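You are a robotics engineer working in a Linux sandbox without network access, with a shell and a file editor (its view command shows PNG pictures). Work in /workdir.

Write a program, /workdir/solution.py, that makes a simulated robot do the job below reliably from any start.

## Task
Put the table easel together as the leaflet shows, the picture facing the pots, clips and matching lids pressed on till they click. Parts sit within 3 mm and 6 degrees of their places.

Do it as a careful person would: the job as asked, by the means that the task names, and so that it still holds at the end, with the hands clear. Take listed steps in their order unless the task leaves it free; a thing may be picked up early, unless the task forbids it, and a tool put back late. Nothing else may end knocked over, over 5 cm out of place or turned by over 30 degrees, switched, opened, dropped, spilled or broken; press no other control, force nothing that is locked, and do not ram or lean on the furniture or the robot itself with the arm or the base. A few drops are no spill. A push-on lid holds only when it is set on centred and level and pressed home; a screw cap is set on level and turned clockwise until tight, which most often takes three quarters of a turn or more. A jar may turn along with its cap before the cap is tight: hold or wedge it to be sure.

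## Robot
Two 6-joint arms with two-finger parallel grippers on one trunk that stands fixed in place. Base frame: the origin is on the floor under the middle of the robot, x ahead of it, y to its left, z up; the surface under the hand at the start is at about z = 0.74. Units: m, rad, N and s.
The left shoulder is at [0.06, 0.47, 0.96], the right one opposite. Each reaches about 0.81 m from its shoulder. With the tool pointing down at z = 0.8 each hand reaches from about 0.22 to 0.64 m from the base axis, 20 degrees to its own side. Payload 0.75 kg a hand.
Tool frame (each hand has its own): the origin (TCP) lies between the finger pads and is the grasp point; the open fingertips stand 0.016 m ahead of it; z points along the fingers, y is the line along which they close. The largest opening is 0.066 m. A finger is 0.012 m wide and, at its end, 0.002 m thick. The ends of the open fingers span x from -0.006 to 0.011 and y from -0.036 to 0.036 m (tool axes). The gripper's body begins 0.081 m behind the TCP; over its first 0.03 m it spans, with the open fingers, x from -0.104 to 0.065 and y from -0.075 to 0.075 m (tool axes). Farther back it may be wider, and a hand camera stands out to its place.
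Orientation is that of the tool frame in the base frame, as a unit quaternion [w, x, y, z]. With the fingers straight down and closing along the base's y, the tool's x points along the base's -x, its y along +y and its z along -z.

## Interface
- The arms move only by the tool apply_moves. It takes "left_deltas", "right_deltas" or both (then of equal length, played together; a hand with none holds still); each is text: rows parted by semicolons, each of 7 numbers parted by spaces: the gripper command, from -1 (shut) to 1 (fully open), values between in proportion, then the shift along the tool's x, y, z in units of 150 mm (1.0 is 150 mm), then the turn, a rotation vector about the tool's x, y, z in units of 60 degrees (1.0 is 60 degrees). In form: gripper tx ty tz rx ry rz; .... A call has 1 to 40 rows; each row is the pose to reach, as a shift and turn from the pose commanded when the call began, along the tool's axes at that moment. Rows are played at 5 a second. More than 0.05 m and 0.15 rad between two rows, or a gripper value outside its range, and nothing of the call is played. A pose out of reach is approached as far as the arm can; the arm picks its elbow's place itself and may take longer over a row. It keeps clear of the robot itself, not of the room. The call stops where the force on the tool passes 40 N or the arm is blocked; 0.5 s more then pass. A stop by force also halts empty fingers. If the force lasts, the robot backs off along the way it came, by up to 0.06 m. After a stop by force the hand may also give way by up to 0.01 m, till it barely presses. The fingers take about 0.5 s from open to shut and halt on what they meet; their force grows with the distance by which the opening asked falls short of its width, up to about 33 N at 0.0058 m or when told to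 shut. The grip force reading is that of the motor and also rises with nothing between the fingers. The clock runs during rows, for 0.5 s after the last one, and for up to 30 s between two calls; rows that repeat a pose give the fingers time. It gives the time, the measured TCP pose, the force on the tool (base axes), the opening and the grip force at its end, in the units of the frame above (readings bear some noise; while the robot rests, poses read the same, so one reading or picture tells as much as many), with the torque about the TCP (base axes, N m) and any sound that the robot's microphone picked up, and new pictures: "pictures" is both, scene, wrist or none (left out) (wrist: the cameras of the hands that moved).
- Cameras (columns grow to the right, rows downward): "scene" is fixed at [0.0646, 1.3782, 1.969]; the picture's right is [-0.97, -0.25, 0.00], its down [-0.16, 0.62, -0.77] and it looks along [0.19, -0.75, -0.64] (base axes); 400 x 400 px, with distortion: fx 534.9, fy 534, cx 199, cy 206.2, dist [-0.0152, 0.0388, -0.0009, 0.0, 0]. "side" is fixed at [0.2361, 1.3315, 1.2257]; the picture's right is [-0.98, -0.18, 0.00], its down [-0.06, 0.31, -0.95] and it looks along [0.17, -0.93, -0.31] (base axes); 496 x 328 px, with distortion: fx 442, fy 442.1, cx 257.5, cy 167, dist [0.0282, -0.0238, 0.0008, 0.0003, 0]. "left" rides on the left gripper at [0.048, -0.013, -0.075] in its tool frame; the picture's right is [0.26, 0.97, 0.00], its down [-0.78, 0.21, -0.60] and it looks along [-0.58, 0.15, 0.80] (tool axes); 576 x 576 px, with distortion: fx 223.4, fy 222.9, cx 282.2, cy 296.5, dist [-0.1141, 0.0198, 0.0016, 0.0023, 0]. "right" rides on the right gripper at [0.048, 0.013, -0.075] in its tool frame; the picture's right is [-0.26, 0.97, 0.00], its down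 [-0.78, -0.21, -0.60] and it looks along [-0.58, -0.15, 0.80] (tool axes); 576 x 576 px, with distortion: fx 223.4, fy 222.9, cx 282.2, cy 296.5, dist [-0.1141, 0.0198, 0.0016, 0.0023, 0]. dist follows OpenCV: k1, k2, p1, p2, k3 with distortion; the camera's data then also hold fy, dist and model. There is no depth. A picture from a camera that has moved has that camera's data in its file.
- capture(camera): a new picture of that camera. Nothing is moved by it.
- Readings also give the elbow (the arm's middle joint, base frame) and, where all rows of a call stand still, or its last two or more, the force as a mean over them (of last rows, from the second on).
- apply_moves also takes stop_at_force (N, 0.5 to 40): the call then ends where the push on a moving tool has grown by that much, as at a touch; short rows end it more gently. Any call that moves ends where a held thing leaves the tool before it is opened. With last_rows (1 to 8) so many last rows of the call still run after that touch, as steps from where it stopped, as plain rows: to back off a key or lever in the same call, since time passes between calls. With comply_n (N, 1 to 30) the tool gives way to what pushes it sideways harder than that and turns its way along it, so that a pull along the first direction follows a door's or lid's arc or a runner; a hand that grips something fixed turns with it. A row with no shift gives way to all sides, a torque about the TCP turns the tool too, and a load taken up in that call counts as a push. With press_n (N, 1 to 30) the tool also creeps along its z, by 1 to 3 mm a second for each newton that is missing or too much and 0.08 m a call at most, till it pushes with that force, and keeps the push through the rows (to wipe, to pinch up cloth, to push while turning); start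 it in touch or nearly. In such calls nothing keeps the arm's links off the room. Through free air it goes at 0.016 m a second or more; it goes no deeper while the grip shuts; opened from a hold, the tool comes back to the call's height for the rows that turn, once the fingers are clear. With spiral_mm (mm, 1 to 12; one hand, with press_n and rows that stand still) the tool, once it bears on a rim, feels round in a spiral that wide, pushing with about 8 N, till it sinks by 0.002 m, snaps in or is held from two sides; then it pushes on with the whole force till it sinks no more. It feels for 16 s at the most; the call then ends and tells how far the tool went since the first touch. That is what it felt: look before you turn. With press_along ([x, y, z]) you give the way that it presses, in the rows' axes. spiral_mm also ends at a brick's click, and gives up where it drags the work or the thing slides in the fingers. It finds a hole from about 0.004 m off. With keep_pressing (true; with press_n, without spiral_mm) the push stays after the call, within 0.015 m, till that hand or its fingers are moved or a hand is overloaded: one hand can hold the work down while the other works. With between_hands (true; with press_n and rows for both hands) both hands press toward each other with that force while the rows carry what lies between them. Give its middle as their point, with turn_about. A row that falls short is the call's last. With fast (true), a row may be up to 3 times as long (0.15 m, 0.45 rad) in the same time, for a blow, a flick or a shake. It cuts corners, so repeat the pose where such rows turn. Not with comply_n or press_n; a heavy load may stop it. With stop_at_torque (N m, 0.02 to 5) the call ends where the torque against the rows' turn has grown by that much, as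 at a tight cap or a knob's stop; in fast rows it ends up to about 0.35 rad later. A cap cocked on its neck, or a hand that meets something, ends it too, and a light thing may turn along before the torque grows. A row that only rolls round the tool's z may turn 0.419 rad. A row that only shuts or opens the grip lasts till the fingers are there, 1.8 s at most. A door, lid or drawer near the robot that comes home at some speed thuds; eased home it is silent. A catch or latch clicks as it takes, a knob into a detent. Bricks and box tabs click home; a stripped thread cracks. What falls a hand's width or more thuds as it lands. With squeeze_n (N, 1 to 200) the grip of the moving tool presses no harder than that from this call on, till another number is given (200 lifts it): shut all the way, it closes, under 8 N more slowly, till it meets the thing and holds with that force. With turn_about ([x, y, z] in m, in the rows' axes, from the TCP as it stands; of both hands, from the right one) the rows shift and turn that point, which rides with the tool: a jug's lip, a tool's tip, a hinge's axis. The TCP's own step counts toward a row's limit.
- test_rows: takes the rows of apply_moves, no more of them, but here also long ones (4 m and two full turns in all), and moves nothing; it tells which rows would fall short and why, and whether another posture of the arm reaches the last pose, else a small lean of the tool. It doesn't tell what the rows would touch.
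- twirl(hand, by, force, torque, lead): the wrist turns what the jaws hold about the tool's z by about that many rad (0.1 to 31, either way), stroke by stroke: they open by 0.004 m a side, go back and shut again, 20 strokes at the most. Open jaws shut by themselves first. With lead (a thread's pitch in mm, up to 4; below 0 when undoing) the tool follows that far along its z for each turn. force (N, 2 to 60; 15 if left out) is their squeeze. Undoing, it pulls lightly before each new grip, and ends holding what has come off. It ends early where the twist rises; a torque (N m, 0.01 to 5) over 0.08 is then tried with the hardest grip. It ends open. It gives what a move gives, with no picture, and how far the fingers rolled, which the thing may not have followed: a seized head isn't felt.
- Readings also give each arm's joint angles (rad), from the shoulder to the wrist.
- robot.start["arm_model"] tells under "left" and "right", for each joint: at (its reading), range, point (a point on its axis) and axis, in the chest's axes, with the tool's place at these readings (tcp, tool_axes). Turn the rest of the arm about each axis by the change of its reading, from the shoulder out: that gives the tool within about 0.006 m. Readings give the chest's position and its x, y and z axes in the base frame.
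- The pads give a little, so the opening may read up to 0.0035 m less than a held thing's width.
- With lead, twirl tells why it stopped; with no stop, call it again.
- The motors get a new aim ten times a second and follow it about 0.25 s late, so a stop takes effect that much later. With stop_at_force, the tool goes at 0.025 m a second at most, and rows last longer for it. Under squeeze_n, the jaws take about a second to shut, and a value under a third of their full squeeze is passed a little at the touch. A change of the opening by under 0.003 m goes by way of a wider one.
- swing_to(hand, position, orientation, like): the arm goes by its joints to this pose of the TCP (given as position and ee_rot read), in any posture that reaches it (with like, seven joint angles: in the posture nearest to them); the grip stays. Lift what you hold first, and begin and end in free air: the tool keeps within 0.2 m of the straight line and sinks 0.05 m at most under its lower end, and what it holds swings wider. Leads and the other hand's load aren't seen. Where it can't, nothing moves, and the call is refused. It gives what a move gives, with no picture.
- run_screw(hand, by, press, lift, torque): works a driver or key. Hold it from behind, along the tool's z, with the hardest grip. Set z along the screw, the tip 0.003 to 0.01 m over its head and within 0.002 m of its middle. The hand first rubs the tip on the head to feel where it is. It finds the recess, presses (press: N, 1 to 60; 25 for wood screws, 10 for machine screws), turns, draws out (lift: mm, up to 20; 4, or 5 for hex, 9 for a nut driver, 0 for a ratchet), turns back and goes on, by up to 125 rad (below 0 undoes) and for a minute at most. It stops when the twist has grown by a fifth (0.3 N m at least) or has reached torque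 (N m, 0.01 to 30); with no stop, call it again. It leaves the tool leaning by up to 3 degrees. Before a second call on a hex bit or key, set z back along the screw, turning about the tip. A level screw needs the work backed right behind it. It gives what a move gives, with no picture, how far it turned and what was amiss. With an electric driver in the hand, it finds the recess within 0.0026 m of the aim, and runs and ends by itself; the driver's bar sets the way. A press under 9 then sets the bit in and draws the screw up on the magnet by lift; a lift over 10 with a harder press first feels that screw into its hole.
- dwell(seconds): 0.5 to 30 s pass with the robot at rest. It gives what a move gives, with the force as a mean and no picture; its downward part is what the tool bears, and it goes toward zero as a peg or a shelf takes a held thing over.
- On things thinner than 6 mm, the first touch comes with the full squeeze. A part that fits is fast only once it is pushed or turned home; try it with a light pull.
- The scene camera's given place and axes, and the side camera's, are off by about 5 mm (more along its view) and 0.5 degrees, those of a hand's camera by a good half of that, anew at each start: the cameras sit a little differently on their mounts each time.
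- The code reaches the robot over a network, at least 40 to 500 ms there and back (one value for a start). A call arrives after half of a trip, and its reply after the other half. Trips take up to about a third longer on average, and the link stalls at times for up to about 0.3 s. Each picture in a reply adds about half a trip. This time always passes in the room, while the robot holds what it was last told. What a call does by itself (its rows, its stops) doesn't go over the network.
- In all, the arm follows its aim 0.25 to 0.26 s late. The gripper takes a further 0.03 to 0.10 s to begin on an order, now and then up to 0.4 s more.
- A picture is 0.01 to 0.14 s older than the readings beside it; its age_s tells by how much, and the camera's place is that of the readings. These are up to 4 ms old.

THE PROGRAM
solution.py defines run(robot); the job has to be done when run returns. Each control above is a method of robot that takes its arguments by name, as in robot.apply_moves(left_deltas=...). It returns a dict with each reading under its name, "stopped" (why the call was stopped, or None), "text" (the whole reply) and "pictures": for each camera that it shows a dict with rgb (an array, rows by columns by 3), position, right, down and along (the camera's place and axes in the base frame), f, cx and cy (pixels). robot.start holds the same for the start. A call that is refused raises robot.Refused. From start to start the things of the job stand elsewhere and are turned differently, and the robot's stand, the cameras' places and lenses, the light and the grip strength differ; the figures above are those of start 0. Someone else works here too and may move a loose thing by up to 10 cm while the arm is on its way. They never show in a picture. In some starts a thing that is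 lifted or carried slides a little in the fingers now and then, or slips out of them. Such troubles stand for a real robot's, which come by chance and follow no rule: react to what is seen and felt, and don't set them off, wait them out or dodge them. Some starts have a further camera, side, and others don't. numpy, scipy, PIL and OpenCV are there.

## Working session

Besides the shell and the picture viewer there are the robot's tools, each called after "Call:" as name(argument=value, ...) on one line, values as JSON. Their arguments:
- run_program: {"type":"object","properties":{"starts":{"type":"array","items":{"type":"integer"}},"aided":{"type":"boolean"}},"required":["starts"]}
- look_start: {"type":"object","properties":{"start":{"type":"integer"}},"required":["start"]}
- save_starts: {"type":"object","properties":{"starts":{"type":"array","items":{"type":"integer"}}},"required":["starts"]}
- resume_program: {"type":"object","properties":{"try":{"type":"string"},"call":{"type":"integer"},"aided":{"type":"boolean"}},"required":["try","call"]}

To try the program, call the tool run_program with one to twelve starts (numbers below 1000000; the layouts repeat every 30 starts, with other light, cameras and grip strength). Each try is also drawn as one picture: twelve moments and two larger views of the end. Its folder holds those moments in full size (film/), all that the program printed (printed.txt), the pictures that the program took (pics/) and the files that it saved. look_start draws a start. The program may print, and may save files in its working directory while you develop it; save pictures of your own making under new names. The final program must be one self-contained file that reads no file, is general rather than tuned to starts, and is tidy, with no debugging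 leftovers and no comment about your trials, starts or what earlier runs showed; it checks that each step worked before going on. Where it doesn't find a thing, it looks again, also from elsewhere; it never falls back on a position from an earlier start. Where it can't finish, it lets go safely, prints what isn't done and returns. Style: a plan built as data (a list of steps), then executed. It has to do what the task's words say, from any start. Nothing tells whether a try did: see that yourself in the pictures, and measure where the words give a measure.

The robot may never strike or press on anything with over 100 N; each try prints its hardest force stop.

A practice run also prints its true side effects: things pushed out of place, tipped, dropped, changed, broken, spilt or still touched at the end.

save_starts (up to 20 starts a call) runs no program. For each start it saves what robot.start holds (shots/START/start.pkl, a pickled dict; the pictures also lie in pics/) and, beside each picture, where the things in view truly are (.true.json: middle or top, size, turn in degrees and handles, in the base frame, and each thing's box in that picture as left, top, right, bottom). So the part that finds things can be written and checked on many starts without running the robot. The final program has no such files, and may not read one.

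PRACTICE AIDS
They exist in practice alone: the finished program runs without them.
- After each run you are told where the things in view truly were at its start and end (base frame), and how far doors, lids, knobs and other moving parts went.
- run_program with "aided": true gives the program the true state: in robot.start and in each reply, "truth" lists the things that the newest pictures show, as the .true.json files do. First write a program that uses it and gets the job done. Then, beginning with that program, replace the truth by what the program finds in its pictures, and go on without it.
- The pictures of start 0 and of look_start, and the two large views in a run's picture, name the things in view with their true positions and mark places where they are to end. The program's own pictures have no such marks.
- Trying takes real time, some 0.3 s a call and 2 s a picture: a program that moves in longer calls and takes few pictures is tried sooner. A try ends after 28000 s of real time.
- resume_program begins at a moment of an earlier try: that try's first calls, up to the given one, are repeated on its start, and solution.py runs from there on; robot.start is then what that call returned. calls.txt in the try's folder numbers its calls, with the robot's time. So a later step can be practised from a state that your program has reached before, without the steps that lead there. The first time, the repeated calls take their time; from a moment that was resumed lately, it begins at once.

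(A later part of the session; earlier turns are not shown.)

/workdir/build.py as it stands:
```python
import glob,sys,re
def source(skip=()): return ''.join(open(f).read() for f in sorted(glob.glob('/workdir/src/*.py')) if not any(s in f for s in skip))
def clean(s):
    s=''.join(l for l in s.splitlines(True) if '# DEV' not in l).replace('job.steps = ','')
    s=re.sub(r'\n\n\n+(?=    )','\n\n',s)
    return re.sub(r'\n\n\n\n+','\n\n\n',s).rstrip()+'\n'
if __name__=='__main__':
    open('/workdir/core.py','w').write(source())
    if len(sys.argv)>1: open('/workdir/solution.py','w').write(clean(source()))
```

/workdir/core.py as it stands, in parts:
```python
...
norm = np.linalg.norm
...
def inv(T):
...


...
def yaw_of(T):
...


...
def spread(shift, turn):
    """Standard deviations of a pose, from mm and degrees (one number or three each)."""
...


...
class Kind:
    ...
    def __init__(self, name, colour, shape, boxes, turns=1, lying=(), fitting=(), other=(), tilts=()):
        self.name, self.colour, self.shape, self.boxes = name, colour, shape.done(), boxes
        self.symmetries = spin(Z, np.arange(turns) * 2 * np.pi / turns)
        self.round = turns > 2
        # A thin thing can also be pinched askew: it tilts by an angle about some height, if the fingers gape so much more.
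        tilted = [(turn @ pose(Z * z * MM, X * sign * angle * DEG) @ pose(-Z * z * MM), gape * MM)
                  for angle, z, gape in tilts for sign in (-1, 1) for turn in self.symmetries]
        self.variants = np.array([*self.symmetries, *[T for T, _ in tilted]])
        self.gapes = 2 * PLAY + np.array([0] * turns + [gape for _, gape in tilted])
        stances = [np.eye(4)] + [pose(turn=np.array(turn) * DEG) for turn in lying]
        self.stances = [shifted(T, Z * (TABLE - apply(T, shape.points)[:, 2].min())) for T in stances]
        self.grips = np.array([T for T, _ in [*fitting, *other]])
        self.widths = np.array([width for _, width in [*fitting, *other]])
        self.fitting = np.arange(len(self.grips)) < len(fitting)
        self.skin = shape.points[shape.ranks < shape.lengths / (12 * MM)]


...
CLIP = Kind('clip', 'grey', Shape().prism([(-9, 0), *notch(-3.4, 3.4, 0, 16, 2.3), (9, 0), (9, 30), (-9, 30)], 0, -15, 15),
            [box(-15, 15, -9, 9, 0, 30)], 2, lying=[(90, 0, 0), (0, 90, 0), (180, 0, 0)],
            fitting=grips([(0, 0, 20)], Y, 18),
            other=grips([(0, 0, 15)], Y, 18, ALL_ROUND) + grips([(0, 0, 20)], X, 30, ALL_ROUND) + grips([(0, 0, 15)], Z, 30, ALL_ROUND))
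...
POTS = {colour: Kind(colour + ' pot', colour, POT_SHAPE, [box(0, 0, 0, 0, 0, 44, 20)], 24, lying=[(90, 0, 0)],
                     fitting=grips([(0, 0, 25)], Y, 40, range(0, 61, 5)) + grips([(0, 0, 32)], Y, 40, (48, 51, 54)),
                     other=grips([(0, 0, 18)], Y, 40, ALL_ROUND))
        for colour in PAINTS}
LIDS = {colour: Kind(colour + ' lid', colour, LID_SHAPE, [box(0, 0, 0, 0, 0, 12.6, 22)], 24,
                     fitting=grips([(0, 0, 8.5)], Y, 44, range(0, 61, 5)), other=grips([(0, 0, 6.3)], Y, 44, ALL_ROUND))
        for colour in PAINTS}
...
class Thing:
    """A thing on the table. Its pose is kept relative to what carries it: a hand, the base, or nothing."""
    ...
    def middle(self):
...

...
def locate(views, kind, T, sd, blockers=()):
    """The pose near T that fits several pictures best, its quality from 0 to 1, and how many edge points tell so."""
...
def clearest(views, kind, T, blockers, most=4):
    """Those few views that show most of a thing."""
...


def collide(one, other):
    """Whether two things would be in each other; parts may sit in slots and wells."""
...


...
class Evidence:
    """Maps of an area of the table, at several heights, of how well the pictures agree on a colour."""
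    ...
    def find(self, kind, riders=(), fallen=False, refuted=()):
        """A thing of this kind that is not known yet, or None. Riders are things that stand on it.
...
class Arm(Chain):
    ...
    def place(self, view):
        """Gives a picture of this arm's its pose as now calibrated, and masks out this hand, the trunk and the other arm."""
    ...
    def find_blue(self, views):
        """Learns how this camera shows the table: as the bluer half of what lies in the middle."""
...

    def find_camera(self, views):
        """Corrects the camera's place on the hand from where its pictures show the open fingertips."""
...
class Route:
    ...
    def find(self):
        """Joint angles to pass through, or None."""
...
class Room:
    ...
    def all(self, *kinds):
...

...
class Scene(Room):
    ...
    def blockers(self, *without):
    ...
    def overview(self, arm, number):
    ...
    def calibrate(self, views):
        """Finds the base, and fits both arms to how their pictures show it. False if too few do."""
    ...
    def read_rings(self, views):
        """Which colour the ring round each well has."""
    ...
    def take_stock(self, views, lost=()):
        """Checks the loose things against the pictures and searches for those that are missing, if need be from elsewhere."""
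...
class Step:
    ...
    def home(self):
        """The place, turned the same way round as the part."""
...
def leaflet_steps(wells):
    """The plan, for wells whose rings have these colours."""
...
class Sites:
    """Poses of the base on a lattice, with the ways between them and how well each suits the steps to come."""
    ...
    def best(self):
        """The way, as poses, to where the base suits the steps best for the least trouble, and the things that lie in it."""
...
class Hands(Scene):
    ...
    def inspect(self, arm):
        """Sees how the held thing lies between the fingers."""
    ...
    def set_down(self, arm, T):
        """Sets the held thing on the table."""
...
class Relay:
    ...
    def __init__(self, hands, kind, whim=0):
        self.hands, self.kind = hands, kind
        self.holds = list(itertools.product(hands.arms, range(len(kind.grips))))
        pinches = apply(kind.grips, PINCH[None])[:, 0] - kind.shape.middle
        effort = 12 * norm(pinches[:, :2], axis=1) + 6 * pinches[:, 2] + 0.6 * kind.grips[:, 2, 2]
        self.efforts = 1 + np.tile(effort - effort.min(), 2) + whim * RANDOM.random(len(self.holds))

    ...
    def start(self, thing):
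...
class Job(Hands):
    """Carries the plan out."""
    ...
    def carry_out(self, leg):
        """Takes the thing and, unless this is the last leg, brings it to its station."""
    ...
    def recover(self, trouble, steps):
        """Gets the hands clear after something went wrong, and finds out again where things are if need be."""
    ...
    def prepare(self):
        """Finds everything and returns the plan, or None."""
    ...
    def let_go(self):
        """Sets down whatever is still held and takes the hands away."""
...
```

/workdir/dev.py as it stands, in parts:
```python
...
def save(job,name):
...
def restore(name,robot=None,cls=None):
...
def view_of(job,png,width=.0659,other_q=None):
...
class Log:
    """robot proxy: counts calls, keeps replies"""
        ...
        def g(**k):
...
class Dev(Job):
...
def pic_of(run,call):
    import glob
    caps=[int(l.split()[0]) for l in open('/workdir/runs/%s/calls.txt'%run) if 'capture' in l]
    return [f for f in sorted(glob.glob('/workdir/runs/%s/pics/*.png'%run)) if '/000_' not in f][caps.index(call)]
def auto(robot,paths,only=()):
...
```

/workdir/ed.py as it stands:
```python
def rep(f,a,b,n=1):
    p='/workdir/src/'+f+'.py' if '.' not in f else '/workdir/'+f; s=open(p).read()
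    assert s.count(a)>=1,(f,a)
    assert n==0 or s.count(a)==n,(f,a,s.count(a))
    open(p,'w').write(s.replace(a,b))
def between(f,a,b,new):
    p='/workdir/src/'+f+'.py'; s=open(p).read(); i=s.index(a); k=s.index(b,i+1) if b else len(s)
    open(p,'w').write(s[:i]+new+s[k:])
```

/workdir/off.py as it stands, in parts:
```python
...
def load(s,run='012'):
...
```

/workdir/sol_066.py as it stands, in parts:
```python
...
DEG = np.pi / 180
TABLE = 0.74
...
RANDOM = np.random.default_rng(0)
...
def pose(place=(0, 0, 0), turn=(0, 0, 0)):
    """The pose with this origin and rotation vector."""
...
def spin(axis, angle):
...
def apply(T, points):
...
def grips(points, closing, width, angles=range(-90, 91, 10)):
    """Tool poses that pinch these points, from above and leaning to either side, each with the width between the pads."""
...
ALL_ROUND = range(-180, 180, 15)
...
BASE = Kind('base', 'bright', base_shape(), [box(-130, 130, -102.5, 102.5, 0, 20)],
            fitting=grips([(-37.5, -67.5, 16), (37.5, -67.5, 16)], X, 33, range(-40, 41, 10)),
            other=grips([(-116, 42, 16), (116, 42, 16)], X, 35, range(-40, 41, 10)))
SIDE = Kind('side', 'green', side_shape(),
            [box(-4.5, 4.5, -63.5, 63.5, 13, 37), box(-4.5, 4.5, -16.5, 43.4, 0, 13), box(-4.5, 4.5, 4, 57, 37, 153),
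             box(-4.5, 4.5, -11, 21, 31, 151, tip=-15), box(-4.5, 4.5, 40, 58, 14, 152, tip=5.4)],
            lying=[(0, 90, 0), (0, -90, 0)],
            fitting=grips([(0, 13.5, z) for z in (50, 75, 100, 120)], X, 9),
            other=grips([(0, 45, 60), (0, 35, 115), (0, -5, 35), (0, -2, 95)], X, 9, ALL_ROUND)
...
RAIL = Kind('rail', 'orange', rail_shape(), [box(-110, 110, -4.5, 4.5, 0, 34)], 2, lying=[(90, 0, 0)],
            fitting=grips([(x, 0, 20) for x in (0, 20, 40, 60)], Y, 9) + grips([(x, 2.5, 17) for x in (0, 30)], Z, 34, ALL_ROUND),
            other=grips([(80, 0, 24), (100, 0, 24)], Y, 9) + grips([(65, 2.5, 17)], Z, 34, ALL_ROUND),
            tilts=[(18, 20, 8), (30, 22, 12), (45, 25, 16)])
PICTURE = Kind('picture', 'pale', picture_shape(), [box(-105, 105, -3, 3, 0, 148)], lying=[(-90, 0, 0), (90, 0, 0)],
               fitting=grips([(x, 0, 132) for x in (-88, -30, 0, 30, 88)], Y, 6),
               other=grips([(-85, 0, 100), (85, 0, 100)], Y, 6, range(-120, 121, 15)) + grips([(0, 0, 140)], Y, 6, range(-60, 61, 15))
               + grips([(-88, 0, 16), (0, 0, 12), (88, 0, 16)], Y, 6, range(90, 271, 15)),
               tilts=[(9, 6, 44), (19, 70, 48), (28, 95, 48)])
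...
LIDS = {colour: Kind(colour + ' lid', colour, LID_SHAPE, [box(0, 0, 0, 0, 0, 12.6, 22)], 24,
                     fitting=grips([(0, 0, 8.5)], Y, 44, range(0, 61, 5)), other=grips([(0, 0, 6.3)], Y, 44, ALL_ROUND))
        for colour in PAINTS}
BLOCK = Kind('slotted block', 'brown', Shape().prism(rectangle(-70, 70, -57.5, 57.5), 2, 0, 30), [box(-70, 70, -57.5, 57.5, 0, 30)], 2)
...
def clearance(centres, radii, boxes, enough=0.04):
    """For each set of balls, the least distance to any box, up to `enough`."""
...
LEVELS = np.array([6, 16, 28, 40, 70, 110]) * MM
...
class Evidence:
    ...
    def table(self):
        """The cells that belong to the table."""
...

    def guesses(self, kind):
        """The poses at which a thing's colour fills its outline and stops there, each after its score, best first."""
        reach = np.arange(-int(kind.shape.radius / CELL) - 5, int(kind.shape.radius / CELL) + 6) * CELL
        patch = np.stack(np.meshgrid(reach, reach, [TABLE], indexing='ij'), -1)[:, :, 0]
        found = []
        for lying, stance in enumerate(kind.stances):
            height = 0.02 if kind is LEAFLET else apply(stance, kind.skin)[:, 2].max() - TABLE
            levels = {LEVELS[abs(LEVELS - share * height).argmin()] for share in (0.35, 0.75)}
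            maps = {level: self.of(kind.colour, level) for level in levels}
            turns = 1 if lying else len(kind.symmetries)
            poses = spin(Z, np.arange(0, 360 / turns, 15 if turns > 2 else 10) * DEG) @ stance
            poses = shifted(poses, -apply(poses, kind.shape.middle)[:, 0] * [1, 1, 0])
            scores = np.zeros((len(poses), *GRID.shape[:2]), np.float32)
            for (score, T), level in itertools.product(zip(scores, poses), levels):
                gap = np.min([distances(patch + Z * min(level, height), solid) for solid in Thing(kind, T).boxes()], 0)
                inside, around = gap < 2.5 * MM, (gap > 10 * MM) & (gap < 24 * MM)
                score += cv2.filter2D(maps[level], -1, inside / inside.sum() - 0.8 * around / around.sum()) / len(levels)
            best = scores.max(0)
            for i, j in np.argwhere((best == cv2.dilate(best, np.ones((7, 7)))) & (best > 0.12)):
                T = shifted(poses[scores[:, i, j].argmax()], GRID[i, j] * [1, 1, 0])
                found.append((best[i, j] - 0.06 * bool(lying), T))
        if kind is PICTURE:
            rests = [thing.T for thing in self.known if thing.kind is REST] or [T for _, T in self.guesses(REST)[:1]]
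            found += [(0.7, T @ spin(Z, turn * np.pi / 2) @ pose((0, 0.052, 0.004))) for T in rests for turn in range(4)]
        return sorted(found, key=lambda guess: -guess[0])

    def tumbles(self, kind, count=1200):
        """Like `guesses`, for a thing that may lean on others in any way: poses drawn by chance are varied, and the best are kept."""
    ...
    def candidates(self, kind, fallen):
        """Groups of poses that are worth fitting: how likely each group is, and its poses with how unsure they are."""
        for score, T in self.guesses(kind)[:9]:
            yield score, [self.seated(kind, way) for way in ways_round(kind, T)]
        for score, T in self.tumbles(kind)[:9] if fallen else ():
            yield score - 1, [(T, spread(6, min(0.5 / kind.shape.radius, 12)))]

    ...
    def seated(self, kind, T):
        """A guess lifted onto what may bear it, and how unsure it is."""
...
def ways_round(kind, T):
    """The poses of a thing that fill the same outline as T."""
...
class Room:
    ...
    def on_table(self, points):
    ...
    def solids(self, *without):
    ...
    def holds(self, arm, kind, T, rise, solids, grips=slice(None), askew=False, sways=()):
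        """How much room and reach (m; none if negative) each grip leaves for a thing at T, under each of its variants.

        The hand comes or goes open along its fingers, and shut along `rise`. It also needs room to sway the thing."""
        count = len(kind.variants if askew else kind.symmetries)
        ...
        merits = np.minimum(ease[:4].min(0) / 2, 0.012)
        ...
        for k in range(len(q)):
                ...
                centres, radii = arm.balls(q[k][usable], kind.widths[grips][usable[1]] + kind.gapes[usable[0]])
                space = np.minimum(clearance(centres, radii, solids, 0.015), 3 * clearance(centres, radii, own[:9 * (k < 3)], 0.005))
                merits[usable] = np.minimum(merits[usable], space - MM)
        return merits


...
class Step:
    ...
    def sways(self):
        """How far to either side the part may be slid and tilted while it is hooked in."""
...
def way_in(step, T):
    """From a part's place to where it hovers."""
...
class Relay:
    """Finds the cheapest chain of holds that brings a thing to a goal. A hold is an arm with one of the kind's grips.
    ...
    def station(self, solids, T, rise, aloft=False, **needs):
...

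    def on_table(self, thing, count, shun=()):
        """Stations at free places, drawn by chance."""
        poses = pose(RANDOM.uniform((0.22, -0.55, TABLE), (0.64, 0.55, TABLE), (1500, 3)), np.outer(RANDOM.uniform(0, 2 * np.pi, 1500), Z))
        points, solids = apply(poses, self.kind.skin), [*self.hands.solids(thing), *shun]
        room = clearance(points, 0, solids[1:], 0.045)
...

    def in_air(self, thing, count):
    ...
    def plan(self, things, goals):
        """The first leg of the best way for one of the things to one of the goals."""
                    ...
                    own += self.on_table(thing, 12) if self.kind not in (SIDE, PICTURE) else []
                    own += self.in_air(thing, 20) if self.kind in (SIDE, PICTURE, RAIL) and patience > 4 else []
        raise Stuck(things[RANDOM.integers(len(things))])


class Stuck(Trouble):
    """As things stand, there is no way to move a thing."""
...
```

```bash
cd /workdir && export OMP_NUM_THREADS=1 OPENBLAS_NUM_THREADS=1 && cp -r src src_066 && grep -n "^CLIP = " -A4 sol_066.py && sed -n 1796,1826p sol_066.py && python3 - <<'E'
from ed import *
rep('d_parts',"other=grips([(0, 0, 6.3)], Y, 44, ALL_ROUND))","\n                     other=grips([(0, 0, 6.3)], Y, 44, ALL_ROUND) + grips([(0, 20.3, 2.5)], Y, 3.5, range(150, 211, 15)))")
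rep('d_parts',"range(0, 61, 5)), \n","range(0, 61, 5)),\n")
rep('h_room',"""                space = np.minimum(clearance(centres, radii, solids, 0.015), 3 * clearance(centres, radii, own[:9 * (k < 3)], 0.005))
""","""                inside = kind.round & (kind.widths[grips][usable[1]] < 0.01)  # to take a lid by its wall, one finger goes into it
                space = np.minimum(clearance(centres, radii, solids, 0.015), 3 * clearance(centres, radii, own[:9 * (k < 3)], 0.005) + inside)
""")
rep('k_relay','''    def on_table(self, thing, count, shun=()):
        """Stations at free places, drawn by chance."""
        poses = pose(RANDOM.uniform((0.22, -0.55, TABLE), (0.64, 0.55, TABLE), (1500, 3)), np.outer(RANDOM.uniform(0, 2 * np.pi, 1500), Z))
''','''    def on_table(self, thing, count, shun=(), tip=0):
        """Stations at free places, drawn by chance, at which the thing is tipped by some angle."""
        poses = pose(RANDOM.uniform((0.22, -0.55, TABLE), (0.64, 0.55, TABLE), (1500, 3)), np.outer(RANDOM.uniform(0, 2 * np.pi, 1500), Z))
        poses = poses @ pose(-Z * apply(spin(X, tip), self.kind.shape.points)[:, 2].min(), X * tip) if tip else poses
''')
rep('k_relay','''                    own += self.in_air(thing, 20) if self.kind in (SIDE, PICTURE, RAIL) and patience > 4 else []
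''','''                    own += self.in_air(thing, 20) if self.kind in (SIDE, PICTURE, RAIL) and patience > 4 else []
                    if self.kind.round and patience > 4:  # one that has fallen over is righted a quarter turn at a time
                        for tip in [tip for tip in (np.pi / 2, np.pi) if thing.T[2, 2] < np.cos(tip) + 0.5]:
                            own += self.on_table(thing, 8, tip=tip)
''')
rep('f_seek','''    def guesses(self, kind):
        """The poses at which a thing's colour fills its outline and stops there, each after its score, best first."""
''','''    def guesses(self, kind, floor=0):
        """The poses at which a thing's colour fills its outline and stops there, each after its score, best first.

        The colour is looked for as if the thing lay on a floor at some height over the table."""
''')
rep('f_seek',"abs(LEVELS - share * height)","abs(LEVELS - floor - share * height)")
rep('f_seek',"Z * min(level, height), solid)","Z * min(level - floor, height), solid)")
rep('f_seek','''        for score, T in self.tumbles(kind)[:9] if fallen else ():
''','''        for score, T in self.guesses(kind, BASE.shape.high[2])[:9] if fallen and kind not in (SIDE, PICTURE) else ():
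            yield score, [self.seated(kind, way) for way in ways_round(kind, T)]
        for score, T in self.tumbles(kind)[:9] if fallen else ():
''')
E
python3 build.py; cat >> t29.py <<'E'
    st=[s for s in j.steps if not s.done][0]
    for T0 in (th.T,pose((.36,-.26,TABLE+.0126),X*np.pi)):
      th.T=T0
      for n in range(5):
        r=Relay(j,st.kind); T=j.base.T@st.entry; goal=r.station(j.solids(th),T,way_in(st,T),sways=st.sways()); goal.costs+=np.where(np.tile(st.kind.fitting,2),0,np.inf); t=time.time()
        try: leg=r.plan([th],[goal]); g=st.kind.grips[leg.grip]; print('  leg',leg.arm.name,round(np.arctan2(g[0,2],-g[2,2])/DEG),st.kind.widths[leg.grip],leg.T[:3,3].round(3),leg.T[:3,2].round(2),leg.last,time.time()-t,flush=True); th.T=leg.T
        except Stuck as e: print('  ',e,time.time()-t); break
        if leg.last: break
E
(timeout 100 python3 t29.py 121 45 > o1.txt 2>&1 & timeout 150 python3 -u t29.py 122 > o2.txt 2>&1; wait); cat o1.txt o2.txt
```

```text
402:CLIP = Kind('clip', 'grey', Shape().prism([(-9, 0), *notch(-3.4, 3.4, 0, 16, 2.3), (9, 0), (9, 30), (-9, 30)], 0, -15, 15),
403-            [box(-15, 15, -9, 9, 0, 30)], 2, lying=[(90, 0, 0), (0, 90, 0), (180, 0, 0)],
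404-            fitting=grips([(0, 0, 20)], Y, 18),
405-            other=grips([(0, 0, 15)], Y, 18, ALL_ROUND) + grips([(0, 0, 20)], X, 30, ALL_ROUND) + grips([(0, 0, 15)], Z, 30, ALL_ROUND))
406-POT_SHAPE = Shape().lathe([(0, 0), (18, 0), (20, 2), (20, 35.3), (17.7, 35.3), (17.7, 44), (15, 44), (15, 37), (0, 37)])
    def check_grip(self, arm):
        thing = arm.load
        if thing and arm.width < thing.kind.widths[arm.grip] - 0.004:
            thing.ride(None)
            arm.load = None
            raise Lost(thing, 'has slipped out')

    def inspect(self, arm):
        """Sees how the held thing lies between the fingers."""
        self.check_grip(arm)
        thing, view, fits = arm.load, self.look(arm), []
        for slack in (1, 3, 6):
            T = match([view], [(thing.kind, thing.T)], IN_HAND * slack ** np.array([1, 0, 1, 0.4, 1, 0.4]), (), arm.T @ pose(PINCH)) @ thing.T
            fits.append(Sighting(view, thing.kind, T, spread(0.5, 0.5)))
            if fits[-1].quality > 0.75:
                break
        best = max(fits, key=lambda sighting: sighting.quality)
        if best.quality > 0.55:
            thing.T = best.T

    def lift(self, arm, by):
        arm.line(shifted(arm.T, by), 0.012)
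        self.check_grip(arm)

    def carry(self, arm, T):
        """Brings the held thing to a pose, allowing for how it has shifted in the hand on the way."""
        self.approach(arm, T @ inv(arm.load.relative), 0.05)
        self.inspect(arm)
        self.approach(arm, T @ inv(arm.load.relative))
        self.check_grip(arm)

[0.82292788 0.05812699 0.87454681]
red pot
axis [ 0.71 -0.71  0.  ]
  right all [(-90, 1), (90, 1)]
  right table [(-90, 1), (90, 1)]
  left all []
  left table []
  leg right 44 [ 0.44 -0.12  0.76] [-0.81  0.59  0.  ] False 5.96306586265564
  right all [(-165, 0), (-165, 1), (-150, 0), (165, 1)]
  right table [(-180, 12), (-165, 12), (-150, 12), (-135, 12), (-120, 12), (120, 12), (135, 12), (150, 12), (165, 12), (180, 12)]
  left all []
  left table [(-165, 9), (-165, 10), (-165, 12), (-150, 12), (-135, 12), (-120, 12), (120, 12), (135, 12), (150, 12), (165, 9), (165, 10), (165, 12)]
side [np.float64(0.8), np.float64(-0.0)]
side [np.float64(0.8), np.float64(-0.0)]
picture [np.float64(4.1), np.float64(1.9)]
rail [np.float64(0.8), np.float64(-0.0)]
rail [np.float64(0.8), np.float64(0.7)]
yellow pot [np.float64(3.0), np.float64(3.0)]
red pot [np.float64(4.1), np.float64(3.0)]
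brown pot [np.float64(0.8), np.float64(-0.0)]
clip [np.float64(0.8), np.float64(-0.0)]
clip [np.float64(0.8), np.float64(-0.0)]
  leg right -165 0.0035 [0.301 0.11  0.753] [-0. -0. -1.] False 18.851502180099487
  leg left -150 0.0035 [0.331 0.184 0.762] [-0.53 -0.85  0.  ] False 12.541237592697144
  leg left -45 0.044 [ 0.346 -0.023  0.782] [0. 0. 1.] True 0.1481003761291504
  leg right 150 0.0035 [ 0.289 -0.288  0.762] [-0.1   0.99  0.  ] False 6.821651458740234
  leg right -45 0.044 [ 0.346 -0.023  0.782] [0. 0. 1.] True 0.14411139488220215
```

```bash
cd /workdir && export OMP_NUM_THREADS=1 OPENBLAS_NUM_THREADS=1 && python3 - <<'E'
from ed import *
rep('d_parts',"grips([(0, 20.3, 2.5)]","grips([(0, 20.3, 2.2)]")
rep('d_parts',"        self.fitting = np.arange(len(self.grips)) < len(fitting)\n","        self.fitting = np.arange(len(self.grips)) < len(fitting)\n        self.by_wall = self.round & (self.widths < 0.01)  # the grips for which one finger goes into the thing\n")
rep('h_room',"""                inside = kind.round & (kind.widths[grips][usable[1]] < 0.01)  # to take a lid by its wall, one finger goes into it
                space = np.minimum(clearance(centres, radii, solids, 0.015), 3 * clearance(centres, radii, own[:9 * (k < 3)], 0.005) + inside)
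""","""                play = 3 * clearance(centres, radii, own[:9 * (k < 3)], 0.005) + kind.by_wall[grips][usable[1]]
                space = np.minimum(clearance(centres, radii, solids, 0.015), play)
""")
rep('k_relay',"+ 0.6 * kind.grips[:, 2, 2]\n","+ 0.6 * kind.grips[:, 2, 2] + kind.by_wall\n")
E
python3 build.py; cat > t30.py <<'E'
from dev import *
import glob,sys,core,time,os
r='067_start122'
if not os.path.exists('j122.pkl'):
    j=Job(types.SimpleNamespace(start=pickle.load(open('shots/122/start.pkl','rb'))))
    fs=[f for f in sorted(glob.glob('runs/%s/pics/*.png'%r)) if '/000_' not in f][:16]
    V=[view_of(j,f,other_q=j.overview(j.arms['left' not in f.split('/')[-1]],-1)) for f in fs]
    for a in j.arms:
        own=[v for v in V if v.arm is a]; a.find_camera(own); a.find_blue(own)
    print(j.calibrate([v.arm.place(v) for v in V]),j.base.middle); j.table=Evidence(V).table(); j.read_rings(V); j.glance=lambda *a,**k:[]; j.take_stock(V); del j.glance
    save(j,'j122.pkl')
j=restore('j122.pkl',cls=Job); steps=leaflet_steps(j.wells)
j.base.T=pose((.424,-.087,j.base.T[2,3]),Z*-81*DEG)
for s in steps[:10]:
    t=[t for t in j.all(s.kind) if t.carrier is None][0]; t.carrier=j.base; t.relative=s.home(); s.part=t
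fs=sorted(glob.glob('runs/%s/pics/*.png'%r)); fs=[f for f in fs if int(f.split('/')[-1][:3])>=int(sys.argv[1])]
j.things=[t for t in j.things if t.kind is not LIDS['yellow']]
def V_(fs): return [view_of(j,f,other_q=j.overview(j.arms['left' not in f.split('/')[-1]],-1)) for f in fs]
V=V_(fs[:12]); T,q,c=locate(clearest(V,BASE,j.base.T,j.blockers(j.base)),BASE,j.base.T,spread(6,2),j.blockers(j.base)); print('base',T[:3,3].round(4),q); j.base.T=T
true=j.base.T@inv(pose((.424,-.087,TABLE),Z*-81*DEG))@pose((.377,-.054,TABLE+.0326),X*np.pi)
for k in range(0,48,12):
    V=V_(fs[k:k+12]); E=Evidence(V,j.things,j.table); kind=LIDS['yellow']; t=time.time()
    G=E.guesses(kind,.02)[:9]; print(k,'guess',[(round(float(s),2),int(norm(T[:2,3]-true[:2,3])*1e3)) for s,T in G])
    B=j.blockers(); vs=clearest(V,kind,true,B); print('   true fit',len(vs),locate(vs,kind,true,spread(3,2),B)[1:] if vs else None,[t.kind.name for t in j.things if collide(Thing(kind,true),t)])
    f=E.find(kind,fallen=True); print('   found',f and (f.middle.round(3),f.T[:3,2].round(2)),round(time.time()-t),flush=True)
E
timeout 200 python3 -u t30.py 460
```

```text
True [ 0.60623279 -0.04510063  0.74999996]
Traceback (most recent call last):
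  File "/workdir/t30.py", line 15, in <module>
    t=[t for t in j.all(s.kind) if t.carrier is None][0]; t.carrier=j.base; t.relative=s.home(); s.part=t
                                                                                       ~~~~~~^^
  File "/workdir/core.py", line 1566, in home
    return homes[apart(homes, self.part.relative)[1].argmin()]
                              ^^^^^^^^^^^^^^^^^^
AttributeError: 'NoneType' object has no attribute 'relative'
```

```bash
cd /workdir && export OMP_NUM_THREADS=1 OPENBLAS_NUM_THREADS=1 && sed -i 's/t.carrier=j.base; t.relative=s.home(); s.part=t/t.carrier=j.base; t.relative=s.place; s.part=t/' t30.py && (timeout 150 python3 -u t30.py 460 > o1.txt 2>&1 & timeout 150 python3 -u t30.py 640 > o2.txt 2>&1; wait); cat o1.txt o2.txt
```

```text
base [ 0.4256 -0.0896  0.7407] 0.9181597329684463
0 guess [(0.64, 3), (0.25, 404), (0.17, 72), (0.15, 161), (0.14, 159)]
   true fit 4 (np.float64(0.8715991585150857), np.int64(311)) []
   found (array([ 0.379, -0.057,  0.767]), array([-0.01,  0.  , -1.  ])) 1
12 guess [(0.6, 3), (0.32, 72), (0.31, 542), (0.31, 540), (0.31, 131), (0.27, 152), (0.19, 409), (0.14, 134)]
   true fit 3 (np.float64(0.9332110676529038), np.int64(215)) []
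   found (array([ 0.379, -0.057,  0.767]), array([ 0.01, -0.01, -1.  ])) 1
24 guess [(0.67, 2), (0.18, 126), (0.17, 65)]
   true fit 4 (np.float64(0.9355942367984613), np.int64(328)) []
   found (array([ 0.379, -0.057,  0.767]), array([ 0.,  0., -1.])) 1
36 guess [(0.71, 3), (0.19, 136), (0.17, 65), (0.16, 155), (0.15, 154), (0.15, 406), (0.14, 492), (0.12, 136)]
   true fit 4 (np.float64(0.894365701868714), np.int64(343)) []
   found (array([ 0.38 , -0.057,  0.767]), array([-0.01,  0.  , -1.  ])) 1
base [ 0.4258 -0.0892  0.7408] 0.9224808392147306
0 guess [(0.63, 1), (0.19, 161), (0.18, 74)]
   true fit 4 (np.float64(0.8867662671315241), np.int64(306)) []
   found (array([ 0.38 , -0.056,  0.768]), array([-0.  ,  0.01, -1.  ])) 1
12 guess [(0.49, 1), (0.26, 159), (0.23, 131), (0.18, 149)]
   true fit 3 (np.float64(0.8654746798043447), np.int64(236)) []
   found (array([ 0.379, -0.056,  0.767]), array([ 0.  , -0.01, -1.  ])) 5
24 guess [(0.62, 3), (0.19, 74), (0.15, 140), (0.14, 164), (0.13, 161)]
   true fit 4 (np.float64(0.916066609753037), np.int64(337)) []
   found (array([ 0.379, -0.057,  0.767]), array([-0.01, -0.  , -1.  ])) 1
36 guess [(0.62, 3), (0.31, 404), (0.23, 148), (0.2, 407), (0.17, 74), (0.14, 421)]
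   true fit 4 (np.float64(0.886717766490922), np.int64(266)) []
   found (array([ 0.379, -0.056,  0.768]), array([-0.01,  0.  , -1.  ])) 1
```

```bash
cd /workdir && export OMP_NUM_THREADS=1 OPENBLAS_NUM_THREADS=1 && python3 - <<'E'
from ed import *
rep('k_relay',"if self.kind.round and patience > 4:  # one that has fallen over is righted a quarter turn at a time","if self.kind not in (SIDE, PICTURE, RAIL) and patience > 4:  # what has fallen over is righted a quarter turn at a time")
E
python3 build.py; sed -n '/^def main/,$p' dev.py | head -40; cat devrun.py; python3 -c "
import pickle; s=pickle.load(open('shots/122/start.pkl','rb')); print(s['left_position'],s['right_position'])"
cat > solution.py <<'E'
import sys; sys.path.insert(0,'/workdir')
from dev import *
import time,os
def run(robot):
    t0=time.time(); job=Dev(Log(robot)); job.verbose=False; steps=job.prepare()
    def bring(kind,tip,wall=False):
        def task(_):
            for n in range(4):
                thing=[a.load for a in job.arms if a.load] or sorted(job.all(kind),key=lambda t:(round(t.T[2,2]),norm(t.middle[:2]-[.4,0])))
                thing=thing[0]
                if thing.carrier is None and abs(thing.T[2,2]-np.cos(tip))<.3: return
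                relay=Relay(job,kind)
                if wall and thing.T[2,2]<-.5: relay.efforts=relay.efforts-2*np.tile(kind.by_wall,2)
                leg=relay.plan([thing],relay.on_table(thing,10,tip=tip)); g=kind.grips[leg.grip]
                print('  #%d'%job.robot.n,kind.name,'from',thing.middle.round(3),thing.T[2,2].round(2),leg.arm.name,round(np.arctan2(g[0,2],-g[2,2])/DEG),kind.widths[leg.grip],'to',leg.T[:3,3].round(2),leg.T[2,2].round(1),round(time.time()-t0))
                job.carry_out(leg)
                if leg.last: job.set_down(leg.arm,leg.T)
        for k in range(3):
            if time.time()-t0>400: return
            try: return task(0)
            except job.troubles as e:
                print('  #%d'%job.robot.n,e); job.setbacks=k
                try: job.recover(e,steps) if not isinstance(e,Stuck) else None
                except job.troubles as e: print(e)
                job.unknown=[]
    lid=min(job.all(*LIDS.values()),key=lambda t:norm(t.middle[:2]-[.4,-.2])).kind; pot=min(job.all(*POTS.values()),key=lambda t:norm(t.middle[:2]-[.4,-.2])).kind
    first=abs(job.base.middle[0]-.604)<.02
    for kind,wall in ([(lid,True),(CLIP,False)] if first else [(lid,False),(pot,False)]):
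        for tip in (np.pi/2,np.pi,0): bring(kind,tip,wall and tip==0)
        print('END',kind.name,[(t.middle.round(3),t.T[2,2].round(2)) for t in job.all(kind)])
    job.let_go()
E
```

```text
def main(robot,path=None,only=()):
    import traceback,time,contextlib,re
    with open('log.txt','w',buffering=1) as f, contextlib.redirect_stdout(f):
        job=resume(path,robot) if path else Dev(Log(robot))
        try:
            if not path:
                job.survey(); job.steps=leaflet_steps(job.wells); job.ck('survey')
            else: fresh_steps(job)
            if path:
                all(job.attempt(job.do,s,job.steps) for s in job.steps if not s.done and (not only or any(o in s.name for o in only))) and not only and job.attempt(job.look_over,job.steps,job.steps)
            else: job.work(job.steps)
            job.let_go()
            print('END not done:',[s.name for s in job.steps if not s.done][:2],'cpu %.0f'%time.process_time())
        except Exception:
            print('\n'.join('END '+l for l in traceback.format_exc().split('\n')[-5:])); job.ck('crash')
    last=None
    for l in open('log.txt'):
        if re.match('the |no |not |END|.*Refused|.*stopped: [^N]',l) and l!=last: print(l.rstrip()[:150]); last=l
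def pic_of(run,call):
    import glob
    caps=[int(l.split()[0]) for l in open('/workdir/runs/%s/calls.txt'%run) if 'capture' in l]
    return [f for f in sorted(glob.glob('/workdir/runs/%s/pics/*.png'%run)) if '/000_' not in f][caps.index(call)]
def auto(robot,paths,only=()):
    import glob
    def gap(p):
        j=restore(glob.glob('/workdir/runs/'+p+'*')[0],cls=Job)
        return sum(norm(a.tool(a.q)[:3,3]-robot.start[a.name+'_position']) for a in j.arms)
    main(robot,min(paths,key=gap),only)

class Dropper(Dev):
    """lets go of the first thing of some kinds in mid-carry"""
    todo=()
    def travel(s,arm,goal,nodes=None,short=0):
        hit=[w for w in s.todo if arm.load and short and w in arm.load.kind.name]
        if not hit: return super().travel(arm,goal,nodes,short)
        s.todo=[w for w in s.todo if w not in hit]
        arm.trim,arm.drift=np.eye(4),np.zeros(6); arm.settle()
        nodes=s.route(arm,goal) if nodes is None else nodes
        path=np.vstack([np.vstack([arm.between(a,b),b]) for a,b in zip(nodes,nodes[1:])])[:-1]
        rng=np.random.default_rng(int(abs(arm.q.sum())*1e6))
import sys; sys.path.insert(0,'/workdir')
from dev import *
def run(robot): main(robot)
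[0.3528, 0.0273, 0.9539] [0.355, -0.2965, 1.0712]
```

Call:
run_program(starts=[122,116])

```text
start 122: the program ran to its end; ended at 271 s after 119 calls; force stops 0; side effects: none; picture: runs/069_start122/film.png
truly, at the start (base frame, m): easel base middle [0.604, -0.042, 0.75], turned -101.0 degrees; green easel side middle [0.572, -0.274, 0.833], turned -72.0 degrees; green easel side middle [0.594, -0.341, 0.833], turned -72.0 degrees; orange cross rail middle [0.547, 0.151, 0.744], turned 19.0 degrees; orange cross rail middle [0.473, 0.341, 0.757], turned 93.0 degrees; picture board middle [0.67, 0.291, 0.828], turned -77.0 degrees; yellow paint pot middle [0.465, -0.394, 0.762], turned 88.0 degrees; red paint pot middle [0.455, -0.257, 0.762], turned -170.0 degrees; brown paint pot middle [0.713, -0.283, 0.762], turned 2.0 degrees; black picture clip middle [0.378, 0.038, 0.755], turned 141.0 degrees; black picture clip middle [0.365, 0.154, 0.755], turned 84.0 degrees; yellow pot lid middle [0.427, -0.096, 0.746], turned -104.0 degrees; red pot lid middle [0.403, -0.451, 0.746], turned 77.0 degrees; brown pot lid middle [0.388, -0.343, 0.746], turned 55.0 degrees; slotted block middle [0.593, -0.304, 0.755], turned -72.0 degrees; slotted rest middle [0.619, 0.279, 0.753], turned -77.0 degrees
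truly, at the end (base frame, m): easel base middle [0.604, -0.042, 0.75], turned -101.0 degrees; green easel side middle [0.572, -0.274, 0.833], turned -72.0 degrees; green easel side middle [0.594, -0.341, 0.833], turned -72.0 degrees; orange cross rail middle [0.547, 0.151, 0.744], turned 19.0 degrees; orange cross rail middle [0.473, 0.341, 0.757], turned 93.0 degrees; picture board middle [0.67, 0.291, 0.828], turned -77.0 degrees; yellow paint pot middle [0.465, -0.394, 0.762], turned 88.0 degrees; red paint pot middle [0.455, -0.257, 0.762], turned -170.0 degrees; brown paint pot middle [0.713, -0.283, 0.762], turned 2.0 degrees; black picture clip middle [0.378, 0.038, 0.755], turned 141.0 degrees; black picture clip middle [0.365, 0.154, 0.755], turned 84.0 degrees; yellow pot lid middle [0.354, -0.21, 0.746], turned -143.0 degrees; red pot lid middle [0.403, -0.451, 0.746], turned 77.0 degrees; brown pot lid middle [0.388, -0.343, 0.746], turned 55.0 degrees; slotted block middle [0.593, -0.304, 0.755], turned -72.0 degrees
  #34 yellow lid from [ 0.43  -0.098  0.747] 1.0 right -55 0.044 to [ 0.37 -0.1   0.76] 0.0 125
  leg yellow lid [ 0.43 -0.1   0.74] right [0. 0. 8.] lean 55 variant 9 [ 0.37 -0.1   0.76] True None
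  width 0.043
  #49 yellow lid from [ 0.368 -0.09   0.762] -0.01 left 60 0.044 to [ 0.37 -0.07  0.76] 0.0 197
  leg yellow lid [ 0.37 -0.1   0.76] left [0. 0. 6.] lean 60 variant 12 [ 0.37 -0.07  0.76] False None
  width 0.043
  #65 yellow lid from [ 0.372 -0.059  0.762] -0.0 right 150 0.0035 to [ 0.34 -0.11  0.75] -1.0 251
  leg yellow lid [ 0.38 -0.06  0.76] right [ 0. 20.  2.] lean 150 variant 0 [ 0.34 -0.11  0.75] True None
  width 0.0043
  #81 yellow lid from [ 0.346 -0.103  0.746] -1.0 right -150 0.0035 to [ 0.39 -0.09  0.76] 0.0 321
  leg yellow lid [ 0.35 -0.1   0.75] right [ 0. 20.  2.] lean 150 variant 16 [ 0.39 -0.09  0.76] False None
  width 0.004
  #96 the yellow lid is not where it was set down
  #103 yellow lid from [ 0.381 -0.104  0.763] -0.01 right -40 0.044 to [ 0.35 -0.21  0.74] 1.0 401
  leg yellow lid [ 0.38 -0.1   0.76] right [0. 0. 8.] lean 40 variant 10 [ 0.35 -0.21  0.74] True None
  width 0.0428
END yellow lid [(array([ 0.356, -0.213,  0.746]), np.float64(1.0))]
END clip [(array([0.367, 0.151, 0.755]), np.float64(1.0)), (array([0.38 , 0.035, 0.755]), np.float64(1.0))]

start 116: the program ran to its end; ended at 266 s after 122 calls; force stops 0; side effects: none; picture: runs/069_start116/film.png
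truly, at the start (base frame, m): easel base middle [0.426, -0.085, 0.75], turned -93.0 degrees; green easel side middle [0.524, -0.361, 0.833], turned -83.0 degrees; green easel side middle [0.532, -0.43, 0.833], turned -83.0 degrees; orange cross rail middle [0.502, 0.232, 0.771], turned -92.0 degrees; orange cross rail middle [0.399, 0.321, 0.744], turned -94.0 degrees; picture board middle [0.554, 0.23, 0.828], turned -92.0 degrees; yellow paint pot middle [0.274, -0.185, 0.762], turned 92.0 degrees; red paint pot middle [0.338, -0.262, 0.762], turned 91.0 degrees; brown paint pot middle [0.599, -0.247, 0.762], turned 98.0 degrees; black picture clip middle [0.294, 0.088, 0.755], turned 92.0 degrees; black picture clip middle [0.347, 0.187, 0.755], turned 119.0 degrees; yellow pot lid middle [0.366, -0.464, 0.746], turned 28.0 degrees; red pot lid middle [0.356, -0.367, 0.746], turned -6.0 degrees; brown pot lid middle [0.444, -0.549, 0.746], turned 23.0 degrees; slotted block middle [0.539, -0.394, 0.755], turned -83.0 degrees; slotted rest middle [0.502, 0.232, 0.753], turned -92.0 degrees
truly, at the end (base frame, m): easel base middle [0.426, -0.085, 0.75], turned -93.0 degrees; green easel side middle [0.524, -0.361, 0.833], turned -83.0 degrees; green easel side middle [0.532, -0.43, 0.833], turned -83.0 degrees; orange cross rail middle [0.502, 0.232, 0.771], turned -92.0 degrees; orange cross rail middle [0.399, 0.321, 0.744], turned -94.0 degrees; picture board middle [0.554, 0.23, 0.828], turned -92.0 degrees; yellow paint pot middle [0.274, -0.185, 0.762], turned 92.0 degrees; red paint pot middle [0.293, -0.278, 0.76], turned -100.0 degrees; brown paint pot middle [0.599, -0.247, 0.762], turned 98.0 degrees; black picture clip middle [0.294, 0.088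, 0.755], turned 92.0 degrees; black picture clip middle [0.347, 0.187, 0.755], turned 119.0 degrees; yellow pot lid middle [0.366, -0.464, 0.746], turned 28.0 degrees; red pot lid middle [0.264, -0.42, 0.746], turned -31.0 degrees; brown pot lid middle [0.444, -0.549, 0.746], turned 23.0 degrees; slotted block middle [0.539, -0.394, 0.755], turned -83.0 degrees; slotted rest middle [0.502, 0.232, 0.753], turned -92.0 degrees
  #34 red lid from [ 0.356 -0.366  0.747] 1.0 right -40 0.044 to [ 0.42 -0.31  0.76] 0.0 121
  leg red lid [ 0.36 -0.37  0.74] right [0. 0. 8.] lean 40 variant 2 [ 0.42 -0.31  0.76] True None
  width 0.0429
  #49 red lid from [ 0.414 -0.303  0.763] -0.02 right 150 0.0035 to [ 0.25 -0.38  0.75] -1.0 188
  leg red lid [ 0.41 -0.31  0.76] right [ 0. 20.  2.] lean 150 variant 12 [ 0.25 -0.38  0.75] True None
  width 0.0042
  #65 red lid from [ 0.255 -0.381  0.747] -1.0 right -150 0.0035 to [ 0.27 -0.39  0.76] 0.0 254
  leg red lid [ 0.25 -0.38  0.75] right [ 0. 20.  2.] lean 150 variant 13 [ 0.27 -0.39  0.76] False None
  width 0.0042
  #80 red lid from [ 0.27  -0.393  0.762] -0.01 right -30 0.044 to [ 0.26 -0.42  0.74] 1.0 304
  leg red lid [ 0.27 -0.39  0.76] right [0. 0. 8.] lean 30 variant 0 [ 0.26 -0.42  0.74] True None
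  width 0.0422
END red lid [(array([ 0.265, -0.42 ,  0.745]), np.float64(1.0))]
  #96 red pot from [ 0.337 -0.262  0.762] 1.0 right -40 0.04 to [ 0.41 -0.32  0.76] 0.0 357
  leg red pot [ 0.34 -0.26  0.74] right [ 0.  0. 25.] lean 40 variant 3 [ 0.41 -0.32  0.76] True None
  #99 the red pot is not in its place
  #106 red pot from [ 0.262 -0.243  0.761] 1.0 right 45 0.04 to [ 0.27 -0.27  0.76] 0.0 387
  leg red pot [ 0.26 -0.24  0.74] right [ 0.  0. 18.] lean 45 variant 10 [ 0.27 -0.27  0.76] True None
  width 0.0384
END red pot [(array([ 0.292, -0.277,  0.759]), np.float64(-0.04))]
```

```bash
cd /workdir && export OMP_NUM_THREADS=1 OPENBLAS_NUM_THREADS=1 && python3 build.py x && cp solution.py sol_070.py && cat > t31.py <<'E'
from dev import *
import glob,sys,core,time,os
r='067_start122'; j=restore('j122.pkl',cls=Job); steps=leaflet_steps(j.wells)
def V_(fs): return [view_of(j,f,other_q=j.overview(j.arms['left' not in f.split('/')[-1]],-1)) for f in fs]
fs=[f for f in sorted(glob.glob('runs/%s/pics/*.png'%r)) if '/000_' not in f]
Evidence.tumbles=lambda s,k:[]
if sys.argv[1]=='empty':
    t=time.time(); way,obst=Sites(j,steps).best(); print('sites',way[-1][:3,3].round(3),round(yaw_of(way[-1])/DEG),[o.kind.name for o in obst],round(time.time()-t),flush=True)
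    sets=[V_(fs[:16]),V_(fs[:8]),V_(fs[2:5]),V_(fs[10:13])]
else:
    j.base.T=pose((.4257,-.0894,.7407),Z*-81*DEG)
    for s in steps[:10]:
        t=[t for t in j.all(s.kind) if t.carrier is None][0]; t.carrier=j.base; t.relative=s.place
    j.all(LIDS['yellow'])[0].T=pose((.379,-.057,.7733),X*np.pi)
    fs=[f for f in fs if int(f.split('/')[-1][:3])>=460]; sets=[V_(fs[k:k+n]) for k,n in ((0,3),(12,8),(30,3),(40,12),(70,3),(90,8))]
for V in sets:
    out=[]
    for kind in [*LIDS.values(),*POTS.values(),CLIP,RAIL]:
        E=Evidence(V,j.things,j.table); f=E.find(kind,fallen=True)
        if f: out.append((kind.name,(inv(j.base.T)@np.r_[f.middle,1])[:3].round(3).tolist(),bool(Evidence(V,j.things,j.table).find(kind))))
    print(len(V),out,flush=True)
E
(timeout 110 python3 -u t31.py empty > o1.txt 2>&1 & timeout 110 python3 -u t31.py full > o2.txt 2>&1; wait); cat o1.txt; echo; cat o2.txt
```

```text
sites [ 0.426 -0.085  0.74 ] -81 ['yellow lid', 'clip'] 4
16 [('brown lid', [0.074, -0.067, 0.015], False)]
8 [('brown lid', [0.08, -0.072, 0.025], False)]
3 [('brown lid', [0.076, -0.077, 0.035], False), ('brown pot', [0.077, -0.073, 0.02], False), ('rail', [-0.343, -0.206, 0.028], True)]

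3 []
8 [('rail', [0.002, -0.009, 0.025], True)]
3 [('yellow pot', [-0.044, -0.039, 0.025], False)]
12 [('yellow lid', [-0.075, -0.066, 0.017], False), ('yellow pot', [-0.043, -0.041, 0.021], False), ('rail', [-0.001, -0.007, 0.032], False)]
3 []
```

```bash
cd /workdir && export OMP_NUM_THREADS=1 OPENBLAS_NUM_THREADS=1 && python3 - <<'E'
s=open('t31.py').read()
s=s.replace("Evidence.tumbles=lambda s,k:[]","""import inspect,textwrap
src=textwrap.dedent(inspect.getsource(Evidence.find)).replace("len(results), T))","len(results), T, round(float(score),2), round(float(quality),2), int(count)))").replace("        self.known.append(Thing(kind, max(results)[2]))","        self.known.append(Thing(kind, max(results)[2])); self.info=(round(float(max(results)[0]),2),*max(results)[3:])")
exec(src,core.__dict__); Evidence.find=core.find
Evidence.tumbles=lambda s,k:[]""").replace("bool(Evidence(V,j.things,j.table).find(kind))))","E.info))").replace("t=time.time(); way,obst=Sites","0 and Sites").replace("; print('sites'","#")
s=s.replace(",(90,8))",",(90,8),(100,12),(120,3))")
open('t31.py','w').write(s)
E
(timeout 80 python3 -u t31.py empty > o1.txt 2>&1 & timeout 80 python3 -u t31.py full > o2.txt 2>&1; wait); cat o1.txt; echo; cat o2.txt
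```

```text
16 [('brown lid', [0.074, -0.067, 0.015], (0.88, 0.75, 0.68, 121))]
8 [('brown lid', [0.08, -0.072, 0.025], (0.74, 0.75, 0.54, 124))]

3 []
8 [('rail', [0.002, -0.009, 0.025], (0.92, 0.38, 0.98, 30))]
3 []
```

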